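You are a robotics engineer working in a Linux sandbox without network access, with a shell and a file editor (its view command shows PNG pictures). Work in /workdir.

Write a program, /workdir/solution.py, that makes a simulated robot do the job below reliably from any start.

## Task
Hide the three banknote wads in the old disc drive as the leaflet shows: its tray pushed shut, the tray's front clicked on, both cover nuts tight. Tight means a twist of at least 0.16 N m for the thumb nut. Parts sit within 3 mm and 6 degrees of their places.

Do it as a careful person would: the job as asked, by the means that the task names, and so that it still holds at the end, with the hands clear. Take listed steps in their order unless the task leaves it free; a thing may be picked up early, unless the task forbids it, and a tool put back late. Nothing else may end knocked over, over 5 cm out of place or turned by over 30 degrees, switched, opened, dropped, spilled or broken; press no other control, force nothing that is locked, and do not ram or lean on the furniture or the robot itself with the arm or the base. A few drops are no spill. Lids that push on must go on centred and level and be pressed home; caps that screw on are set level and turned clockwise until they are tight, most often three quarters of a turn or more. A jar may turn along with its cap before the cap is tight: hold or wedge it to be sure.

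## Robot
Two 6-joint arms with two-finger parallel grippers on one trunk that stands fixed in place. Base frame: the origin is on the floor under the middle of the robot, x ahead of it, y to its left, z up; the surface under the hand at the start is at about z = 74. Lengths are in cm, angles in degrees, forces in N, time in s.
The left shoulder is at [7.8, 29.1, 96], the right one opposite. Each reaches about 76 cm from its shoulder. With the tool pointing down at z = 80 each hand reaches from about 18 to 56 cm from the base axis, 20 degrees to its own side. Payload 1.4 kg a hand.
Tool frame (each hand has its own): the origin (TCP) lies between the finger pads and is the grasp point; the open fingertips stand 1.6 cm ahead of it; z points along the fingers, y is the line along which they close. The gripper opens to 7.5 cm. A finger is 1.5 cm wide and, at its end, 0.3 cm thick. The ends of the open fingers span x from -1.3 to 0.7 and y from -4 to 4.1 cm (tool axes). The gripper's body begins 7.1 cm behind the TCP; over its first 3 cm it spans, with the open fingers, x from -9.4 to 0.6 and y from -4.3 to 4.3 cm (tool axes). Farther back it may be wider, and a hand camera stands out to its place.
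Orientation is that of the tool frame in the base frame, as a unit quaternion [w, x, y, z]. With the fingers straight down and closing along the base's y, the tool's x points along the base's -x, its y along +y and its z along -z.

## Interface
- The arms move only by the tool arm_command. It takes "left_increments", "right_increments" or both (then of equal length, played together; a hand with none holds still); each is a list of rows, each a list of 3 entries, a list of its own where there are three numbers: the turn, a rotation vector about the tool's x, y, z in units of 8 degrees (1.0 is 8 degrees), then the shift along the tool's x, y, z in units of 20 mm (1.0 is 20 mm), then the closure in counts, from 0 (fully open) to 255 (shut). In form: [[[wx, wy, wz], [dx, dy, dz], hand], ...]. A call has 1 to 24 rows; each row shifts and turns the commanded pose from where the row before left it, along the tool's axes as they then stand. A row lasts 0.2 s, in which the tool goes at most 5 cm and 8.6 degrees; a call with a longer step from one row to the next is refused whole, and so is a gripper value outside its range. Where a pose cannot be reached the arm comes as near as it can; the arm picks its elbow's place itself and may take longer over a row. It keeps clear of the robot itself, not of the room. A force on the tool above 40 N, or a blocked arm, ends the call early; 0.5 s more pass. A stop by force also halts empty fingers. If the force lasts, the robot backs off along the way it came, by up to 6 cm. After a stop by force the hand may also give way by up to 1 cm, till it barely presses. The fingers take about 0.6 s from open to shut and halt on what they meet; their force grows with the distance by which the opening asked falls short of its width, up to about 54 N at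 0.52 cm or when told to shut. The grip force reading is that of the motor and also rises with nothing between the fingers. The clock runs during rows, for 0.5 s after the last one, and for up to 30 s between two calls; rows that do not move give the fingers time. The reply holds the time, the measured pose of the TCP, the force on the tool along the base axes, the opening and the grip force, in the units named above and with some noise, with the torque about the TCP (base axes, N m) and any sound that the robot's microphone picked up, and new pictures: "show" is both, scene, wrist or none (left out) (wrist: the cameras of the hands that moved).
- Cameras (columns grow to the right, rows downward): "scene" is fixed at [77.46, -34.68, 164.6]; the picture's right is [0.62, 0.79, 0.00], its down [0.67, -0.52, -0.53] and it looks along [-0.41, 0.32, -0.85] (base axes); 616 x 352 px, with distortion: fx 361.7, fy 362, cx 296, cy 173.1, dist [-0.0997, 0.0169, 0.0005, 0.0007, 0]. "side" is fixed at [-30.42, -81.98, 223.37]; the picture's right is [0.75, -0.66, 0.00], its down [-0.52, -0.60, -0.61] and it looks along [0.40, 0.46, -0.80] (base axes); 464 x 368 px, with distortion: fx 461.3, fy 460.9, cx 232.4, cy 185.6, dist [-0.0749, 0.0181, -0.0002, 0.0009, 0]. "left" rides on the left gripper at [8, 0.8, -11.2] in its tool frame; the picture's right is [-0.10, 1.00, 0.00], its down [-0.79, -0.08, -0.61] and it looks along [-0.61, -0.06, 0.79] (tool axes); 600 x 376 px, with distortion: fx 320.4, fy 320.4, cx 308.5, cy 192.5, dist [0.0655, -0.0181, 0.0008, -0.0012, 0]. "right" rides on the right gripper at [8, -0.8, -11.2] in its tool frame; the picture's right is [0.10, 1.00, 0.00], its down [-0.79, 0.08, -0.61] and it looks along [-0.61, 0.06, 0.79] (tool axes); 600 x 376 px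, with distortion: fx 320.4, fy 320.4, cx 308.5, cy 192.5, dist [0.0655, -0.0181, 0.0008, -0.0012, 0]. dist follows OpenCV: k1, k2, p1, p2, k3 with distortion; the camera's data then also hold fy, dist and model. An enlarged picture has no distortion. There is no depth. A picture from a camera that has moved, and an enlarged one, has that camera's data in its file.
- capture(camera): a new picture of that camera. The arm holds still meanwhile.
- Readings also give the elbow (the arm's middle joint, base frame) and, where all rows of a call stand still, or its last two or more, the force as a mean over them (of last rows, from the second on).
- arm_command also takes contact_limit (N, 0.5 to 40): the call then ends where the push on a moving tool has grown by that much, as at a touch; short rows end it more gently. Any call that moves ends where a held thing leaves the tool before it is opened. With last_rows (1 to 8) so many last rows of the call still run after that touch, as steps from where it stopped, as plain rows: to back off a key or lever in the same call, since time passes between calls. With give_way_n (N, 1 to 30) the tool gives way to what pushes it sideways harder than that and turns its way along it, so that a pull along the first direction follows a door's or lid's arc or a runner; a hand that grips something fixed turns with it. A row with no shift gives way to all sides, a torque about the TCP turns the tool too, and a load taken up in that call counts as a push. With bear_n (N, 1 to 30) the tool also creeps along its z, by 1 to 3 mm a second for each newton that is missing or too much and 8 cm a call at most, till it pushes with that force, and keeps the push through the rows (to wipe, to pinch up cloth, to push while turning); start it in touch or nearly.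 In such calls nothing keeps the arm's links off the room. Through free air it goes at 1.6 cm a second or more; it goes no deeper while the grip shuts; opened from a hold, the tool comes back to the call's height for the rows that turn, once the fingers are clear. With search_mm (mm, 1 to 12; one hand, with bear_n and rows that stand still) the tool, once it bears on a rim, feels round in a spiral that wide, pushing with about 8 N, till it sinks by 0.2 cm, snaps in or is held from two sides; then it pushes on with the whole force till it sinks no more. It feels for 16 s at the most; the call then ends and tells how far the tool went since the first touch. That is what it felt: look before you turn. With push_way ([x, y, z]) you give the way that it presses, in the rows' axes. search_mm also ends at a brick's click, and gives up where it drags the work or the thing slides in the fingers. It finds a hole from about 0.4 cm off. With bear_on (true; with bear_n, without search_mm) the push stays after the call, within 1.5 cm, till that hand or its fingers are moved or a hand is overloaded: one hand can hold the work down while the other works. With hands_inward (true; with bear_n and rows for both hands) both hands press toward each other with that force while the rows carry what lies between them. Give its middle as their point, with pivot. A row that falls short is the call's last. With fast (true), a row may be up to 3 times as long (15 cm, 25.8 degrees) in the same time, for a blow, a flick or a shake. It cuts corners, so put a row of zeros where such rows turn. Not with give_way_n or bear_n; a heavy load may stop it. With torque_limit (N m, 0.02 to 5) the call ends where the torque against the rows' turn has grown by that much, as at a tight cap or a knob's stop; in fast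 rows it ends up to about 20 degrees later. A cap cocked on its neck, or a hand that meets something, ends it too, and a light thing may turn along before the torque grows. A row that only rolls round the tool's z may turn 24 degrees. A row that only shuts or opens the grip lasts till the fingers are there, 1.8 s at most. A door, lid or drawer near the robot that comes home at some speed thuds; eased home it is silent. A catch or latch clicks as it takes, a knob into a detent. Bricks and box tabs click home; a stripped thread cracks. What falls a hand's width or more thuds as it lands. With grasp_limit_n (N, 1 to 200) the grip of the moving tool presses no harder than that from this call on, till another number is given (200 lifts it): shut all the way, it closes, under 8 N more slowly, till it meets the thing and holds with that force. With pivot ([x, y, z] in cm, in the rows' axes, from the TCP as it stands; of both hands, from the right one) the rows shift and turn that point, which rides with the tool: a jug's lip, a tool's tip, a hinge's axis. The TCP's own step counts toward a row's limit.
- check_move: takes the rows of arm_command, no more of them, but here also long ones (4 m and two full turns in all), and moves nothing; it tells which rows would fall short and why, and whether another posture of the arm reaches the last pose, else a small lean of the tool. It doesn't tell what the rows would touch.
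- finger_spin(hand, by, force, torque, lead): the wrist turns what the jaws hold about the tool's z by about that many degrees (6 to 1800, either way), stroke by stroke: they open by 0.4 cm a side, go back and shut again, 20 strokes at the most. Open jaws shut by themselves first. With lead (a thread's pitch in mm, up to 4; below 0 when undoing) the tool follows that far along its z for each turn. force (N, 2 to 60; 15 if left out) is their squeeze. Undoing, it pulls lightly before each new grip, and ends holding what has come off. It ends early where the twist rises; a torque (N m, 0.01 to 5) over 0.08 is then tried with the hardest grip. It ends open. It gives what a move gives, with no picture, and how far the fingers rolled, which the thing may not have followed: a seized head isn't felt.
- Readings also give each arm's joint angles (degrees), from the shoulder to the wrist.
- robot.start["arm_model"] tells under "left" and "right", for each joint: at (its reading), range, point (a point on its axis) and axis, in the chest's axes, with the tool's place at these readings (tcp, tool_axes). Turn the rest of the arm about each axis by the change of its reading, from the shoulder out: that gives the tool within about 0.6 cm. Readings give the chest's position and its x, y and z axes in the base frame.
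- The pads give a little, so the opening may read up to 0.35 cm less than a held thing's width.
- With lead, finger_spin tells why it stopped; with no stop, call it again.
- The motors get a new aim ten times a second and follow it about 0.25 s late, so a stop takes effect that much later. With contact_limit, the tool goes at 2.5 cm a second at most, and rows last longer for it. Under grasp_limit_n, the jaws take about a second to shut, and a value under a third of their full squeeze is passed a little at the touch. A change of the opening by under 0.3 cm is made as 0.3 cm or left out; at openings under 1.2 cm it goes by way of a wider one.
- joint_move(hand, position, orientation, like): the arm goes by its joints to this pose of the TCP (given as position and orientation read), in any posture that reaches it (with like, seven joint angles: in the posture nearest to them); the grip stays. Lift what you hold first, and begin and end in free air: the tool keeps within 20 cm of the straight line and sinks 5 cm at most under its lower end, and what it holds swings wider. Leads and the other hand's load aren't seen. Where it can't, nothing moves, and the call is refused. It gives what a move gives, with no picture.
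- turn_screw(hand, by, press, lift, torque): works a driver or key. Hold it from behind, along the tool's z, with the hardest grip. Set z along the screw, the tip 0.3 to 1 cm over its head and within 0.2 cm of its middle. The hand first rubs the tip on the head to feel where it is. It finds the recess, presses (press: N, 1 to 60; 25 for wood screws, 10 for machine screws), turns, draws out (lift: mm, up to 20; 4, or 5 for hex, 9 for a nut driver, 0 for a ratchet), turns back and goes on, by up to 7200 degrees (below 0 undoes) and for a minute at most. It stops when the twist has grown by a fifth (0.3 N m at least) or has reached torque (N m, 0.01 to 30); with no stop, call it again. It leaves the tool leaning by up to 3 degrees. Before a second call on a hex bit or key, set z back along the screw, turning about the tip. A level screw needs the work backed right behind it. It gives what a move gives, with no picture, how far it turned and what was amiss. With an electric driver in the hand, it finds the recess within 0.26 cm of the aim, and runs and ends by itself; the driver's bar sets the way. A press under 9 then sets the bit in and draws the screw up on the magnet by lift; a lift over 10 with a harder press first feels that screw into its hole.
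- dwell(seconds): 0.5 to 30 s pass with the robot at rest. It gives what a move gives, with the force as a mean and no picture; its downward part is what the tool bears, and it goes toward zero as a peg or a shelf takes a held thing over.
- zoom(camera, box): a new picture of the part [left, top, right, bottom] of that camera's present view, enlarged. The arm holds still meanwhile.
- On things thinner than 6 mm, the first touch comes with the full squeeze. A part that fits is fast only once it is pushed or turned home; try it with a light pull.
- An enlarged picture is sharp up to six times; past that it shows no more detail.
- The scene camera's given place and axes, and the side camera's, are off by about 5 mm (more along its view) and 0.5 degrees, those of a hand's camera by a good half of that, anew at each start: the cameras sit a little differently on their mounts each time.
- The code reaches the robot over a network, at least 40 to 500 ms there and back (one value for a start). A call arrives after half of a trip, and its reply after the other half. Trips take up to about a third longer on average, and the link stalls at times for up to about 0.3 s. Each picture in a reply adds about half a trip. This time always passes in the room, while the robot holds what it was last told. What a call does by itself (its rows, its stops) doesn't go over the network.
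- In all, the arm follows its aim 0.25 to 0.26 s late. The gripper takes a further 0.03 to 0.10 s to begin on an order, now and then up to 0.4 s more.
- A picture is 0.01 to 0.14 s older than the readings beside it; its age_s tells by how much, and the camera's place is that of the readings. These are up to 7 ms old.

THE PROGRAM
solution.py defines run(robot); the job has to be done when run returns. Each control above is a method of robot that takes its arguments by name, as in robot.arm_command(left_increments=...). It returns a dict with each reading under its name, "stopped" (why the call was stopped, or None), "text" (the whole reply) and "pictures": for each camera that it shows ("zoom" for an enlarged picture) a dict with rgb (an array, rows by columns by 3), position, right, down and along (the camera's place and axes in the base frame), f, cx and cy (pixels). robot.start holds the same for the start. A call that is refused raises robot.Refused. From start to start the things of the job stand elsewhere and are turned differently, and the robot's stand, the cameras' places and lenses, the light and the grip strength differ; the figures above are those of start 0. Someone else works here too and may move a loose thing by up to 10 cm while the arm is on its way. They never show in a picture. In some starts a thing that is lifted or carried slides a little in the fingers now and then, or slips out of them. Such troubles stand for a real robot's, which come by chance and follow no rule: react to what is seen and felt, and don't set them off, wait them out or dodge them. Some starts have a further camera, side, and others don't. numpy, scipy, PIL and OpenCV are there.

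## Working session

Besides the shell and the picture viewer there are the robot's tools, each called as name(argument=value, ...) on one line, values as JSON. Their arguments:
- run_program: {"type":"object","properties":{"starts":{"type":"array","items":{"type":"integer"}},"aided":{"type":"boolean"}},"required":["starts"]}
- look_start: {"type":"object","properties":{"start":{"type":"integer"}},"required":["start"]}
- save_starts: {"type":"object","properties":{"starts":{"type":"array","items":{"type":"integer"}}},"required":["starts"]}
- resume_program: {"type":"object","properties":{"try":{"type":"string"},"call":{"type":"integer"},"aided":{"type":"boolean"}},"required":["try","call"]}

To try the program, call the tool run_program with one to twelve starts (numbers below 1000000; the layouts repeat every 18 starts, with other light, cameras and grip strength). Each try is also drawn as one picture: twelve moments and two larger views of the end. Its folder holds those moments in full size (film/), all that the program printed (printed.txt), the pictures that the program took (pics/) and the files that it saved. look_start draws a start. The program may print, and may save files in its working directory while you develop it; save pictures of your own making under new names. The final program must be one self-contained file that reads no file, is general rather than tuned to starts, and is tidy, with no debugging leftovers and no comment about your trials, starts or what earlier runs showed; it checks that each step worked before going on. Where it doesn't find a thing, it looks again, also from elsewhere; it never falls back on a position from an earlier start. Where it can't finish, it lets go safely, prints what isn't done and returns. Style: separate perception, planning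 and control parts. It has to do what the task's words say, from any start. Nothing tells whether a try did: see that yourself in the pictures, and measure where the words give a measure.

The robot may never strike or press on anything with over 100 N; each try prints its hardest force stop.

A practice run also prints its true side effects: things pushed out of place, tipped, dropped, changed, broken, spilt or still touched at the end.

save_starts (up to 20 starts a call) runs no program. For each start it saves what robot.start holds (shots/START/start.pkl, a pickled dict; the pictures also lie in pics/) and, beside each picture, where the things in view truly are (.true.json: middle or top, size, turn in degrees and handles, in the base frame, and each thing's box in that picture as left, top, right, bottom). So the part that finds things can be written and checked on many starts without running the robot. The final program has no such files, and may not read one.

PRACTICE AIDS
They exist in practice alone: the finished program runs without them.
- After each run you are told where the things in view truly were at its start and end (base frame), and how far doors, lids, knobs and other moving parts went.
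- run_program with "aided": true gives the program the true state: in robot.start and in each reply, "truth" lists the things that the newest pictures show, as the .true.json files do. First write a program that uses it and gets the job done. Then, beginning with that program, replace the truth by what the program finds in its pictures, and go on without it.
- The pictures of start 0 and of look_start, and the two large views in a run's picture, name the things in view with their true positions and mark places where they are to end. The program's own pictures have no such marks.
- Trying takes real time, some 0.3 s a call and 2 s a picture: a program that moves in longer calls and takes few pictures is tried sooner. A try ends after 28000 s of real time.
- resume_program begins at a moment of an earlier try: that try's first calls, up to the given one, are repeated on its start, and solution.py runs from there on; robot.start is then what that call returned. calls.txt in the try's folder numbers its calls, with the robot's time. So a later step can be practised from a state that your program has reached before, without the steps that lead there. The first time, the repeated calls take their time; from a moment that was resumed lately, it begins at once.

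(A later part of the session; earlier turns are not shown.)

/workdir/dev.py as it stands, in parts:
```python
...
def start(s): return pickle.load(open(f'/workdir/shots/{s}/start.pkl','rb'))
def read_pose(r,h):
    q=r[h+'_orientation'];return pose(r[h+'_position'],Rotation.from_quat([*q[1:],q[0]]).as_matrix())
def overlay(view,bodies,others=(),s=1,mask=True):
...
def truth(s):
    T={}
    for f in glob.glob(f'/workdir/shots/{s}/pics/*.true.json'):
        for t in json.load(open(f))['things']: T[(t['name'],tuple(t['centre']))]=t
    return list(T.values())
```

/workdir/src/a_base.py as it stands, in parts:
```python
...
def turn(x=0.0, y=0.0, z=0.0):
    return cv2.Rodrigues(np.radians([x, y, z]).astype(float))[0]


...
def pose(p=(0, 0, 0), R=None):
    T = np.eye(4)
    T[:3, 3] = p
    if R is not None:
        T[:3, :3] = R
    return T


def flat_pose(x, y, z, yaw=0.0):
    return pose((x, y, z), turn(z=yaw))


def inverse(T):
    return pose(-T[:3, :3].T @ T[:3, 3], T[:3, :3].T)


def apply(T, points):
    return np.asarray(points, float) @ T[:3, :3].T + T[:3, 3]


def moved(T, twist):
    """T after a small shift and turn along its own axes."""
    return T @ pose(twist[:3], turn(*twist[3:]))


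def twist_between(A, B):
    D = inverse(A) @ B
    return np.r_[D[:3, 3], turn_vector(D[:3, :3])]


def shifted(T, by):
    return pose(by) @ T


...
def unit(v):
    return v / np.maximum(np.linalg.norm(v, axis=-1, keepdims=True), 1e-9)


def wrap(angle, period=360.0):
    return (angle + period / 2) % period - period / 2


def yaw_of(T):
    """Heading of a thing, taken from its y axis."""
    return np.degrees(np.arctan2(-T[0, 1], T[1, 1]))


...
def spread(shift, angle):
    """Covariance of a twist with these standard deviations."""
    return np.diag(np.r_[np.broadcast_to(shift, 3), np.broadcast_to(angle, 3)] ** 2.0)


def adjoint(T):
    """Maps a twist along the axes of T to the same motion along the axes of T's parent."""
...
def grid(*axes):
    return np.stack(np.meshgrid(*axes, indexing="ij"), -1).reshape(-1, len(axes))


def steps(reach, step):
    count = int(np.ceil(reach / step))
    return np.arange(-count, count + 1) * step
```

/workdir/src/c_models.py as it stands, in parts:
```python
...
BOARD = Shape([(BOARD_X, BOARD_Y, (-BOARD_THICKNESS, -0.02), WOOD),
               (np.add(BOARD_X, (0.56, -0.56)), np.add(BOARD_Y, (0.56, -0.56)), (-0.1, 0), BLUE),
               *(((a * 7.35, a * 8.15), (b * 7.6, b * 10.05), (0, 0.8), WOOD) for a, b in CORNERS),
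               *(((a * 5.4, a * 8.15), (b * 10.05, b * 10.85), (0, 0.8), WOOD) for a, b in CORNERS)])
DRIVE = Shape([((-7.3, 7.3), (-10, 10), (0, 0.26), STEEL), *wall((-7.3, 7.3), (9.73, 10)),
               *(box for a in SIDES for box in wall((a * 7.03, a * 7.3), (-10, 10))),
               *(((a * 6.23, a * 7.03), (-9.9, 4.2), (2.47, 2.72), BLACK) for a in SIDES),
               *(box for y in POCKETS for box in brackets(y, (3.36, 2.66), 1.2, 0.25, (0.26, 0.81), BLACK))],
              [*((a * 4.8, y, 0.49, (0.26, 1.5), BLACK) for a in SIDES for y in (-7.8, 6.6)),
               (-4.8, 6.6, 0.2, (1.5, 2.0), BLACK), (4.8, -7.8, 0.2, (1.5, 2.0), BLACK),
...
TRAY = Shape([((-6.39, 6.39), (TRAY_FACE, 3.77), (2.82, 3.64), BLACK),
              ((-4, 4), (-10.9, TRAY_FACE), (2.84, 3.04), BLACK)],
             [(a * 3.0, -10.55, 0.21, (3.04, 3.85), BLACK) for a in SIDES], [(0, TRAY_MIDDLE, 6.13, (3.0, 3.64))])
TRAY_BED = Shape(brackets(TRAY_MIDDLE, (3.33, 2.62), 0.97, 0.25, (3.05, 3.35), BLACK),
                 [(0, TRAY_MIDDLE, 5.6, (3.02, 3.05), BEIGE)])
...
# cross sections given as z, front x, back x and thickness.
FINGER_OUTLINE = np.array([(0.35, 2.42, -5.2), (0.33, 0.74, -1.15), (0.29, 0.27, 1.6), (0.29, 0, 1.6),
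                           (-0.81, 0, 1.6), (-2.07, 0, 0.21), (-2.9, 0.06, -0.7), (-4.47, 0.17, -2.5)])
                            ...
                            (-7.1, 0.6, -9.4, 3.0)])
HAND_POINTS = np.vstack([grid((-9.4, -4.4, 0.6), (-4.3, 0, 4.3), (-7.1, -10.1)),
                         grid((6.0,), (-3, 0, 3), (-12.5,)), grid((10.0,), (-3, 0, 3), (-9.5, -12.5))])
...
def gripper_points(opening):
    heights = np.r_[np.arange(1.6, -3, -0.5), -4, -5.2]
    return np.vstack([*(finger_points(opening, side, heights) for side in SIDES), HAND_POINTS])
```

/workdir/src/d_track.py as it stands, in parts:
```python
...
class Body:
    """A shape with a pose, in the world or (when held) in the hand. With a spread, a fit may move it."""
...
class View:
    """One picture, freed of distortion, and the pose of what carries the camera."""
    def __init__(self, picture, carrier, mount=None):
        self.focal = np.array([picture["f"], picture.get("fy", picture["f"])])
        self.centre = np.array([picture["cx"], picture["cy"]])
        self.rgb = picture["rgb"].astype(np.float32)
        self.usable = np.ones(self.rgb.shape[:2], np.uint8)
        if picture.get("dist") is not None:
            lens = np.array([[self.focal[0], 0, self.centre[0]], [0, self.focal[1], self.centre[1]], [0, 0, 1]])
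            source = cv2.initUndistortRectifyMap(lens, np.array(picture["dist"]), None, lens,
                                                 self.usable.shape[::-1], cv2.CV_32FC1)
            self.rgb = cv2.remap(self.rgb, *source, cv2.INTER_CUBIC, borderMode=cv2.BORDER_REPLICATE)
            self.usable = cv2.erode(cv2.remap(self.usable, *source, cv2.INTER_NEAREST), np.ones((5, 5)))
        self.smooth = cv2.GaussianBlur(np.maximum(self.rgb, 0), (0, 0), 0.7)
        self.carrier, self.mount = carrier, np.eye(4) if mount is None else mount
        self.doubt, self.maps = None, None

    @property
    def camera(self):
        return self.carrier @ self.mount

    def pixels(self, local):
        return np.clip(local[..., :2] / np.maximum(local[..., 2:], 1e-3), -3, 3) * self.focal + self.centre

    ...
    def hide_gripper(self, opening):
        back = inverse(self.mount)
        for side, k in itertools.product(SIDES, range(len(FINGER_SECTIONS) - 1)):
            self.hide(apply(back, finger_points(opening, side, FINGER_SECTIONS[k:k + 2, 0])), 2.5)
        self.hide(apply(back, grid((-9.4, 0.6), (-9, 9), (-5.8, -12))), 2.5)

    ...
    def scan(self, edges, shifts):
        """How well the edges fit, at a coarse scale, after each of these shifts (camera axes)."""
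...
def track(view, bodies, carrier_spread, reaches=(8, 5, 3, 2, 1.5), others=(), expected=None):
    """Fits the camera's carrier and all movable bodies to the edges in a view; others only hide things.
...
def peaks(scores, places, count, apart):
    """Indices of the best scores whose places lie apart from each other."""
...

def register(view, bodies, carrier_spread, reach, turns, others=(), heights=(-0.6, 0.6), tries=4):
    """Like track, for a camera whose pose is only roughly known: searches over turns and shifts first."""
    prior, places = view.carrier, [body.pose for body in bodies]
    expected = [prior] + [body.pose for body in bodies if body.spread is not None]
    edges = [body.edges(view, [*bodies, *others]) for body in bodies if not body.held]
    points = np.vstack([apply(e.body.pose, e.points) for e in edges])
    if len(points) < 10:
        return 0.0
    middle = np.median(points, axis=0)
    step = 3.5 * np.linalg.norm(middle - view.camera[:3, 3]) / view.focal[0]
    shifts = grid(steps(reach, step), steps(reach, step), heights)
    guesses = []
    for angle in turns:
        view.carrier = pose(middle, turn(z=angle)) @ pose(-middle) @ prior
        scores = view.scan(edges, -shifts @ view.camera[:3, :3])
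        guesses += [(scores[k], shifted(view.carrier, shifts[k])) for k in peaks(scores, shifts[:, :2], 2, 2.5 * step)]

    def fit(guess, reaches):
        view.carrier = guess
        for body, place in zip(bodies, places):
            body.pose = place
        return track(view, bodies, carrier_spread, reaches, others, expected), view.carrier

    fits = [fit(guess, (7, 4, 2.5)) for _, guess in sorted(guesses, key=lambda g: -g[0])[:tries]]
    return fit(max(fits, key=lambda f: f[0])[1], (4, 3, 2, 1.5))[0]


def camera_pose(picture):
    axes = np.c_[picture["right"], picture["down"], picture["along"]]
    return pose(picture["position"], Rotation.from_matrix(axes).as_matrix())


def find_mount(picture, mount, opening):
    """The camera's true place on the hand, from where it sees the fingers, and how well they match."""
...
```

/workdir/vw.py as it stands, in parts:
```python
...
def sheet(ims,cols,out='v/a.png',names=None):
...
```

View /workdir/v/a.png

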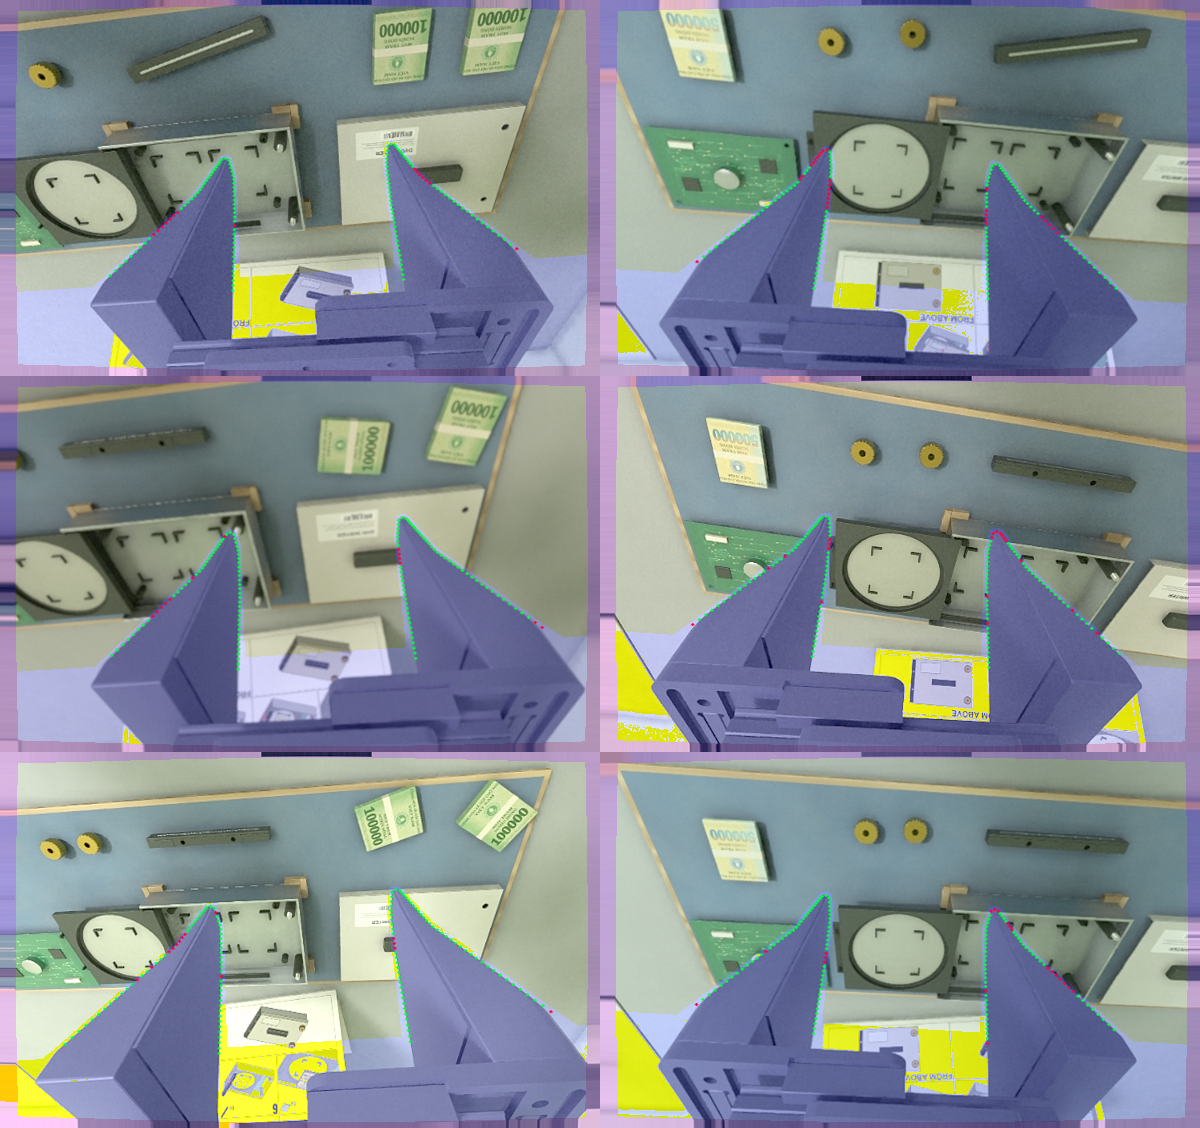

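```bash
cd /workdir && python3 - <<'EOF'
s=open('src/c_models.py').read()
a=s.index('FINGER_OUTLINE = ');b=s.index('HAND_POINTS')
s=s[:a]+'''FINGER_OUTLINE = np.array([(0.7, 2.42, -5.4), (0.68, 0.74, -1.35), (0.64, 0.27, 1.4), (0.64, 0, 1.4),
                           (-0.46, 0, 1.4), (-1.72, 0, 0.01), (-2.55, 0.06, -0.9), (-4.12, 0.17, -2.7)])
FINGER_SECTIONS = np.array([(1.4, 0.64, -0.46, 0.27), (-1.35, 0.68, -2.95, 0.74), (-5.4, 0.7, -7.2, 2.42),
                            (-7.1, 0.7, -9.4, 3.0)])
'''+s[b:]
s=s.replace("np.r_[np.arange(1.6, -3, -0.5), -4, -5.2]","np.r_[FINGER_SECTIONS[0, 0] - np.arange(10) * 0.5, -4.2, -5.4]")
s+='''
class Kinematics:
    """One arm: a turning base, three parallel joints and two wrist joints whose axes cross."""

    def __init__(self, model, chest):
        self.used = [k for k, (low, high) in enumerate(model["range"]) if high > low]
        self.limits = np.array(model["range"])[self.used]
        self.zero = np.array(model["at"])[self.used]
        self.axes = unit(np.array(model["axis"])[self.used]) @ chest[:3, :3].T
        self.points = apply(chest, np.array(model["point"])[self.used])
        self.tool = chest @ pose(model["tcp"], Rotation.from_matrix(np.transpose(model["tool_axes"])).as_matrix())
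        straight = np.r_[self.zero[:4], self.limits[4].mean(), self.zero[5]]
        (self.tool, self.axes, self.points), self.zero = self.chain(straight), straight
        self.wrist = self.points[5] + self.axes[5] * ((self.points[4] - self.points[5]) @ self.axes[5])
        self.out = np.cross(self.axes[1], UP)
        links = np.diff(np.vstack([self.points[:4], self.wrist]), axis=0)
        self.links = links @ self.out - 1j * links[:, 2]
        self.straight_elbow = self.zero[2] - np.degrees(np.angle(self.links[2] / self.links[1]))

    def chain(self, joints):
        """The tool's pose, the joints' axes and a point on each, for one posture or an array of them."""
        angles = np.radians(joints - self.zero)
        turns = Rotation.from_rotvec((self.axes * angles[..., None]).reshape(-1, 3)).as_matrix()
        links = np.zeros((*angles.shape, 4, 4))
        links[..., :3, :3], links[..., 3, 3] = turns.reshape(*angles.shape, 3, 3), 1
        links[..., :3, 3] = self.points - np.einsum("...ij,...j->...i", links[..., :3, :3], self.points)
        for k in range(1, 6):
            links[..., k, :, :] = links[..., k - 1, :, :] @ links[..., k, :, :]
        axes, points = (np.einsum("...ij,...j->...i", links[..., :3, :3], v) for v in (self.axes, self.points))
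        return links[..., 5, :, :] @ self.tool, axes, points + links[..., :3, 3]

    def forward(self, joints):
        return self.chain(joints)[0]

    def jacobian(self, joints):
        """The tool's twist, along its own axes, for one degree of each joint."""
        tool, axes, points = self.chain(joints)
        return np.vstack([tool[:3, :3].T @ np.radians(np.cross(axes, tool[:3, 3] - points)).T, tool[:3, :3].T @ axes.T])

    def solve(self, tool):
        """Joint angles for one tool pose or an array of them; a pose out of reach gets a straight elbow."""
        motion = tool.reshape(-1, 4, 4) @ inverse(self.tool)
        wrist = motion[:, :3, :3] @ self.wrist + motion[:, :3, 3] - self.points[0]
        base = np.arctan2(wrist @ np.cross(self.axes[0], self.out), wrist @ self.out)
        frame = self.axes[[4, 1, 5]]
        rest = Rotation.from_rotvec(-base[:, None] * self.axes[0]).as_matrix() @ motion[:, :3, :3]
        pitch, swing, roll = Rotation.from_matrix(frame @ rest @ frame.T).as_euler("YXZ").T
        offset, upper, fore, hand = self.links
        span = np.hypot(wrist[:, 0], wrist[:, 1]) - 1j * wrist[:, 2] - offset - hand * np.exp(1j * pitch)
        cosine = (abs(span) ** 2 - abs(upper) ** 2 - abs(fore) ** 2) / (2 * abs(upper * fore))
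        elbow = np.arccos(np.clip(cosine, -1, 1)) - np.angle(fore / upper)
        shoulder = np.angle(span / (upper + fore * np.exp(1j * elbow)))
        joints = self.zero + np.degrees(np.c_[base, shoulder, elbow, pitch - shoulder - elbow, swing, roll])
        middle = self.limits.mean(1)
        return (middle + wrap(joints - middle)).reshape(*tool.shape[:-2], 6)

    def room(self, joints):
        """How far, in degrees, the postures are from each joint's limit or from a straight elbow."""
        low = np.where(np.arange(6) == 2, self.straight_elbow + 14, self.limits[:, 0])
        return np.minimum(joints - low, self.limits[:, 1] - joints)

    def weight_torques(self, joints):
        """Rough torques (N m) of the links' weights about the joints."""
        tool, axes, points = self.chain(joints)
        masses = ((1, 1.2, points[..., 1:3, :].mean(-2)), (2, 1.0, points[..., 2:4, :].mean(-2)),
                  (3, 0.4, points[..., 3, :]), (5, 1.0, tool[..., :3, :] @ (-4.4, 0, -13, 1)))
        return sum(0.0981 * mass * (np.cross(centre[..., None, :] - points, -UP) * axes).sum(-1) * (np.arange(6) <= link)
                   for link, mass, centre in masses)

'''
open('src/c_models.py','w').write(s)
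s=open('src/d_track.py').read()
s=s.replace('''        self.doubt, self.maps = None, None
''','''        self.doubt, self.maps, self.smaller = None, None, {}
''').replace('''    def pixels(self, local):''','''    def reduced(self, factor):
        """The same view with fewer pixels."""
        if factor <= 1:
            return self
        if factor not in self.smaller:
            height, width = np.array(self.usable.shape) // factor
            rgb, usable = (cv2.resize(image[:height * factor, :width * factor], (width, height),
                                      interpolation=cv2.INTER_AREA) for image in (self.rgb, self.usable))
            (f, fy), (cx, cy) = self.focal / factor, (self.centre + 0.5) / factor - 0.5
            self.smaller[factor] = View({"rgb": rgb, "f": f, "fy": fy, "cx": cx, "cy": cy}, self.carrier, self.mount)
            self.smaller[factor].usable = usable
        self.smaller[factor].carrier = self.carrier
        return self.smaller[factor]

    def pixels(self, local):''')
a=s.index('def register(');b=s.index('def camera_pose')
s=s[:a]+'''def register(view, bodies, carrier_spread, reach, turns, others=(), heights=(-0.6, 0.6), coarse=1, tries=4):
    """Like track, for a camera whose pose is only roughly known: searches over turns and shifts first."""
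    prior, places = view.carrier, [body.pose for body in bodies]
    expected = [prior] + [body.pose for body in bodies if body.spread is not None]
    small = view.reduced(coarse)
    edges = [body.edges(small, [*bodies, *others]) for body in bodies if not body.held]
    points = np.vstack([apply(e.body.pose, e.points) for e in edges])
    if len(points) < 10:
        return 0.0
    middle = np.median(points, axis=0)
    step = 3 * np.linalg.norm(middle - view.camera[:3, 3]) / small.focal[0]
    shifts = grid(steps(reach, step), steps(reach, step), heights)
    guesses = []
    for angle in turns:
        small.carrier = pose(middle, turn(z=angle)) @ pose(-middle) @ prior
        scores = small.scan(edges, -shifts @ small.camera[:3, :3])
        guesses += [(scores[k], shifted(small.carrier, shifts[k])) for k in peaks(scores, shifts[:, :2], 2, 2.5 * step)]

    def fit(on, guess, reaches):
        on.carrier = guess
        for body, place in zip(bodies, places):
            body.pose = place
        return track(on, bodies, carrier_spread, reaches, others, expected), on.carrier

    fits = [fit(small, guess, (7, 5, 3, 2)) for _, guess in sorted(guesses, key=lambda g: -g[0])[:tries]]
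    return fit(view, max(fits, key=lambda f: f[0])[1], (5, 3, 2, 1.5))[0]


'''+s[b:]
open('src/d_track.py','w').write(s)
EOF
cat > src/e_filter.py <<'EOF'

class PoseFilter:
    """Learns from the pictures where a hand truly is, given what its motors read.

    The state holds the base's place in the world, a twist at the tool, and for each joint an offset, a gain,
    a sag under weight, a play, and a leftover that is forgotten as the arm moves on.
    """

    SPREAD = np.concatenate([(1.2, 1.2, 0.2, 0.1, 0.1, 1.0), (0.08, 0.08, 0.08, 0.25, 0.25, 0.25),
                             (1.5, 2, 2, 2.5, 2.5, 2.5), [0.7] * 6, (0.01, 0.15, 0.25, 0.5, 0.5, 0.5),
                             [0.12] * 6, (0.12, 0.12, 0.15, 0.25, 0.25, 0.25)])
    USUAL = np.array([0.0, 45, 80, 50, 90, 0])
    MEMORY = 40.0
    NOISE = spread(0.015, 0.06)

    def __init__(self, kinematics, base):
        self.kinematics, self.base = kinematics, base
        self.state, self.doubt = np.zeros(len(self.SPREAD)), np.diag(self.SPREAD ** 2)
        self.last = self.USUAL

    def _terms(self, joints, lean):
        kept = np.exp(-np.linalg.norm(joints - self.last, axis=-1, keepdims=True) / self.MEMORY)
        terms = (1.0, (joints - self.USUAL) / 57, self.kinematics.weight_torques(joints), lean, kept)
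        return np.stack(np.broadcast_arrays(*terms), -2)

    def _errors(self, joints, lean):
        return (self._terms(joints, lean) * self.state[12:].reshape(-1, 6)).sum(-2)

    def tool(self, joints, lean=0.0):
        """The tool's true pose in the world. lean tells which way each joint last moved."""
        in_base = self.kinematics.forward(joints + self._errors(joints, lean))
        return moved(self.base, self.state[:6]) @ in_base @ moved(np.eye(4), self.state[6:12])

    def joints(self, tool, lean=0.0):
        """The readings at which the tool truly has this pose."""
        in_base = inverse(moved(self.base, self.state[:6])) @ tool @ inverse(moved(np.eye(4), self.state[6:12]))
        true = self.kinematics.solve(in_base)
        return true - self._errors(true - self._errors(true, lean), lean)

    def expect(self, joints, lean):
        """Moves the filter on to this posture. Returns the tool's pose and its covariance."""
        kept = np.r_[np.ones(len(self.state) - 6), self._terms(joints, lean)[-1]]
        self.state = self.state * kept
        self.doubt = self.doubt * np.outer(kept, kept) + np.diag((1 - kept ** 2) * self.SPREAD ** 2)
        self.last = joints
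        true = joints + self._errors(joints, lean)
        J = self.kinematics.jacobian(true)
        self.H = np.hstack([adjoint(inverse(self.kinematics.forward(true))), np.eye(6),
                            *(J * term for term in self._terms(joints, lean))])
        self.expected = self.tool(joints, lean), self.H @ self.doubt @ self.H.T + self.NOISE
        return self.expected

    def learn(self, tool, doubt):
        """Takes in the pose and covariance that a picture made of the expected ones."""
        expected, prior = self.expected
        gain = self.doubt @ self.H.T @ np.linalg.inv(prior)
        self.state = self.state + gain @ twist_between(expected, tool)
        self.doubt = self.doubt - gain @ (prior - doubt) @ gain.T

EOF
cat > t_reg.py <<'EOF'
from dev import *
def fixed(): return [Body(BOARD),Body(DRIVE),Body(TRAY,pose((0,-12.5,0))),Body(TRAY_BED,pose((0,-12.5,0)))]
def locate(pic):
    cam=camera_pose(pic);guess=pose((47,0,74.8))
    v=View(pic,inverse(guess)@cam)
    A=adjoint(inverse(v.carrier));S=A@spread((25,25,.1),(.05,.05,15))@A.T+spread(.6,.5)
    B=fixed();m=register(v,B,S,24,steps(15,3),heights=(0,),tries=5)
    W=cam@inverse(v.carrier);eye=cam[:3,3];p=eye+(W[:3,3]-eye)*(74.8-eye[2])/(W[2,3]-eye[2])
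    return flat_pose(*p,yaw_of(W)),m,v,B
ims=[];out={}
for s in range(18):
    st=start(s);t=time.time()
    W,m,v,B=locate(st['pictures']['scene'])
    d=[x for x in truth(s) if x['name']=='old disc drive'][0]['centre']
    print(s,'scene',W[:2,3]-d[:2],round(yaw_of(W),1),round(m,2),round(time.time()-t,1))
    if s in (3,12,15):ims.append(overlay(v,B))
    for h in ('left','right'):
        t=time.time()
        K=Kinematics(st['arm_model'][h],pose(st['chest position'],np.transpose(st['chest axes'])))
        T=read_pose(st,h);q=K.solve(T);assert abs(twist_between(K.forward(q),T)).max()<.03,twist_between(K.forward(q),T)
        F=PoseFilter(K,inverse(W));c=st['pictures'][h]
        M,_=find_mount(c,inverse(T)@camera_pose(c),st[h+'_opening'])
        E,S=F.expect(q,0.);v=View(c,E,M);v.hide_gripper(st[h+'_opening']);B=fixed()
        m=register(v,B,S,7,steps(9,3),heights=(-2,0,2),coarse=2,tries=5)
        F.learn(v.carrier,v.doubt)
        print('    ',h,round(m,2),twist_between(E,v.carrier),twist_between(F.tool(q),v.carrier),np.sqrt(np.diag(v.doubt)),round(time.time()-t,1),abs(q-np.array(st[h+'_joint angles'])[K.used]).max().round(2))
        out[s,h]=(v.carrier,M)
        if s in (3,12,15):ims.append(overlay(v,B))
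pickle.dump(out,open('startviews.pkl','wb'))
sheet(ims,3)
EOF
python3 t_reg.py
```

```text
0 scene [-0.9   0.26] 0.1 0.58 2.1
     left 0.73 [ 0.77  0.56  0.2  -1.77  0.05  0.03] [ 0.   -0.    0.01 -0.    0.   -0.01] [0.05 0.05 0.04 0.07 0.15 0.09] 0.7 0.06
     right 0.73 [ 0.94  0.28  0.08 -0.78  0.4  -0.98] [-0.  0.  0. -0.  0.  0.] [0.05 0.06 0.05 0.08 0.15 0.08] 0.7 0.06
1 scene [ 0.09 -0.37] 0.5 0.59 1.9
     left 0.74 [-0.07 -0.38  0.26 -1.18 -1.04  0.43] [ 0.    0.    0.01 -0.01  0.01  0.  ] [0.07 0.06 0.05 0.08 0.16 0.09] 0.7 0.14
     right 0.84 [-0.16 -0.33  0.14  0.5  -1.96 -3.  ] [ 0.01 -0.01  0.01 -0.03 -0.01 -0.02] [0.05 0.05 0.03 0.07 0.13 0.05] 0.8 0.12
2 scene [0.93 0.26] -0.3 0.6 1.4
     left 0.75 [-0.91  0.53  0.24 -0.02 -0.36  0.86] [ 0. -0.  0.  0. -0.  0.] [0.09 0.09 0.08 0.11 0.22 0.08] 0.6 0.1
     right 0.7 [-0.86 -0.02  0.19  2.23  1.19 -0.9 ] [0.   0.   0.02 0.   0.   0.03] [0.07 0.09 0.07 0.12 0.17 0.08] 0.6 0.05
3 scene [-0.76 -0.17] 0.1 0.58 2.2
     left 0.64 [ 0.8  -0.17  0.06  0.42 -1.29  0.36] [ 0.    0.    0.01  0.   -0.   -0.  ] [0.08 0.07 0.05 0.1  0.19 0.12] 0.7 0.13
     right 0.75 [ 0.53 -0.66  0.24  2.89 -0.   -1.94] [ 0.01  0.01  0.03  0.   -0.01  0.03] [0.05 0.07 0.04 0.09 0.14 0.08] 0.6 0.11
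4 scene [ 0.58 -0.74] 0.2 0.54 2.6
     left 0.78 [-0.45 -0.65  0.13  0.01 -0.51  4.84] [0.   0.01 0.   0.01 0.   0.  ] [0.08 0.1  0.1  0.12 0.22 0.09] 0.5 0.07
     right 0.78 [-0.42 -0.78  0.23  0.42 -1.07  6.53] [0.   0.02 0.   0.02 0.01 0.  ] [0.18 0.18 0.33 0.45 0.41 0.21] 0.3 0.04
5 scene [ 0.38 -0.2 ] -0.0 0.69 1.8
     left 0.67 [-0.07  0.    0.38  0.3   0.12  1.16] [-0. -0. -0. -0.  0.  0.] [0.08 0.12 0.11 0.14 0.25 0.12] 0.5 0.1
     right 0.69 [-0.08  0.59  0.17 -1.49 -4.58 -0.81] [ 0.01 -0.02  0.08  0.   -0.   -0.03] [0.1  0.09 0.11 0.1  0.24 0.08] 0.5 0.07
6 scene [-0.11 -0.13] 0.2 0.63 2.3
     left 0.71 [ 0.25  0.17  0.    2.05  4.17 -2.33] [0.02 0.03 0.07 0.01 0.   0.09] [0.07 0.06 0.05 0.09 0.17 0.07] 0.7 0.05
     right 0.74 [ 0.31  0.37  0.15 -1.43 -2.73 -3.78] [ 0.   -0.02  0.03 -0.04  0.01 -0.  ] [0.07 0.08 0.05 0.11 0.16 0.09] 0.6 0.11
7 scene [-0.55  0.5 ] 0.3 0.65 1.4
     left 0.75 [ 0.53  0.45  0.13 -1.3  -1.53  0.92] [ 0.    0.    0.01  0.   -0.    0.01] [0.06 0.05 0.04 0.07 0.15 0.08] 0.7 0.06
     right 0.73 [ 0.56  0.9   0.16 -0.16 -2.69  0.16] [ 0.   -0.01  0.02  0.03 -0.   -0.02] [0.05 0.06 0.05 0.09 0.16 0.09] 0.6 0.08
8 scene [-0.5  -0.41] -0.1 0.63 1.4
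     left 0.68 [ 0.63 -0.65  0.16  0.74 -1.55  1.47] [-0.    0.01  0.01 -0.   -0.    0.  ] [0.07 0.07 0.05 0.09 0.18 0.08] 0.6 0.06
     right 0.74 [ 0.56 -0.6   0.21  1.55 -0.61 -1.91] [ 0.01  0.    0.01 -0.   -0.01  0.  ] [0.08 0.1  0.07 0.13 0.17 0.08] 0.6 0.15
9 scene [0.58 0.51] -0.5 0.69 1.9
     left 0.77 [-0.77  0.15  0.1  -0.41 -4.85  4.81] [ 0.03  0.04  0.08  0.09 -0.01  0.09] [0.06 0.06 0.05 0.08 0.17 0.08] 0.6 0.03
     right 0.74 [-0.74 -0.03  0.15  3.15  0.65  0.77] [ 0.    0.    0.02 -0.    0.03  0.04] [0.05 0.07 0.05 0.09 0.15 0.08] 0.6 0.08
10 scene [ 1.21 -0.29] -0.4 0.66 2.2
     left 0.72 [-0.68 -0.98  0.15  2.76 -2.52 -0.63] [ 0.01  0.    0.05 -0.01 -0.01 -0.01] [0.08 0.12 0.1  0.14 0.23 0.11] 0.5 0.08
     right 0.74 [-1.09 -0.82  0.18  1.46  1.78  1.12] [-0.01 -0.    0.01  0.01 -0.    0.01] [0.07 0.09 0.13 0.12 0.23 0.09] 0.5 0.14
11 scene [0.77 2.47] 0.2 0.64 1.2
     left 0.75 [-0.72  1.96  0.26 -0.65 -3.47 -2.57] [-0.   -0.03  0.03  0.02 -0.01  0.05] [0.06 0.06 0.04 0.09 0.15 0.1 ] 0.6 0.1
     right 0.76 [-0.87  2.32  0.13  1.23 -1.49 -2.25] [-0.   -0.02  0.01  0.03  0.02 -0.02] [0.05 0.06 0.04 0.08 0.13 0.08] 0.7 0.07
12 scene [-0.27 -1.4 ] -0.0 0.68 2.1
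     left 0.75 [-0.23  0.24  0.41 -3.78  3.25  0.18] [ 0.   -0.    0.08  0.    0.01 -0.02] [0.06 0.06 0.04 0.08 0.15 0.07] 0.7 0.07
     right 0.79 [ 0.26 -1.41  0.07  0.08 -1.37 -2.99] [ 0.01 -0.    0.01 -0.03 -0.   -0.01] [0.05 0.05 0.04 0.07 0.13 0.07] 0.7 0.06
13 scene [-1.16 -0.11] 0.1 0.66 1.6
     left 0.76 [ 1.28 -0.27  0.17  0.19 -2.05  2.49] [ 0.    0.01  0.01  0.01 -0.    0.01] [0.07 0.09 0.07 0.11 0.2  0.08] 0.6 0.06
     right 0.75 [ 1.09  0.51  0.29 -1.77  1.83  1.52] [ 0.   -0.01  0.02 -0.01 -0.01 -0.01] [0.26 0.23 0.31 0.52 0.57 0.23] 0.3 0.1
14 scene [-0.94  0.29] 0.1 0.65 1.8
     left 0.68 [ 1.16 -0.21  0.09  0.34 -3.7  -2.34] [ 0.01  0.    0.04 -0.05 -0.01  0.04] [0.1  0.11 0.08 0.13 0.24 0.09] 0.6 0.08
     right 0.69 [ 1.18  0.31  0.04  0.17 -1.26  2.28] [ 0.    0.    0.    0.01 -0.    0.  ] [0.13 0.15 0.31 0.32 0.34 0.21] 0.3 0.11
15 scene [-0.54 -2.01] -0.2 0.64 1.5
     left 0.75 [ 0.73 -2.2   0.17  2.   -0.81 -1.13] [-0.01  0.    0.02 -0.01 -0.04 -0.02] [0.08 0.08 0.06 0.1  0.18 0.07] 0.6 0.14
     right 0.76 [ 0.58 -1.86  0.25  0.8  -1.11  2.25] [-0.01  0.01  0.   -0.01 -0.   -0.  ] [0.05 0.06 0.04 0.09 0.14 0.07] 0.6 0.17
16 scene [-0.24  0.59] 0.5 0.65 1.5
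     left 0.59 [ 0.75  0.23  0.33  0.38 -1.07 -3.2 ] [ 0.01 -0.01  0.   -0.01 -0.01  0.  ] [0.11 0.16 0.13 0.18 0.29 0.13] 0.5 0.2
     right 0.71 [ 0.19 -0.08  0.2   1.05  0.93 -3.39] [ 0.01  0.01  0.01  0.01 -0.01  0.  ] [0.07 0.08 0.12 0.11 0.23 0.08] 0.6 0.09
17 scene [0.04 0.8 ] 0.3 0.64 2.2
     left 0.69 [ 0.39 -0.04  0.21  2.03 -3.57 -2.55] [ 0.02 -0.01  0.06 -0.03 -0.02  0.  ] [0.1  0.09 0.09 0.12 0.28 0.09] 0.5 0.08
     right 0.72 [ 0.09 -0.03  0.12  1.27  1.91  0.68] [ 0.   -0.    0.02 -0.01  0.01  0.  ] [0.08 0.1  0.15 0.13 0.28 0.09] 0.5 0.06
```

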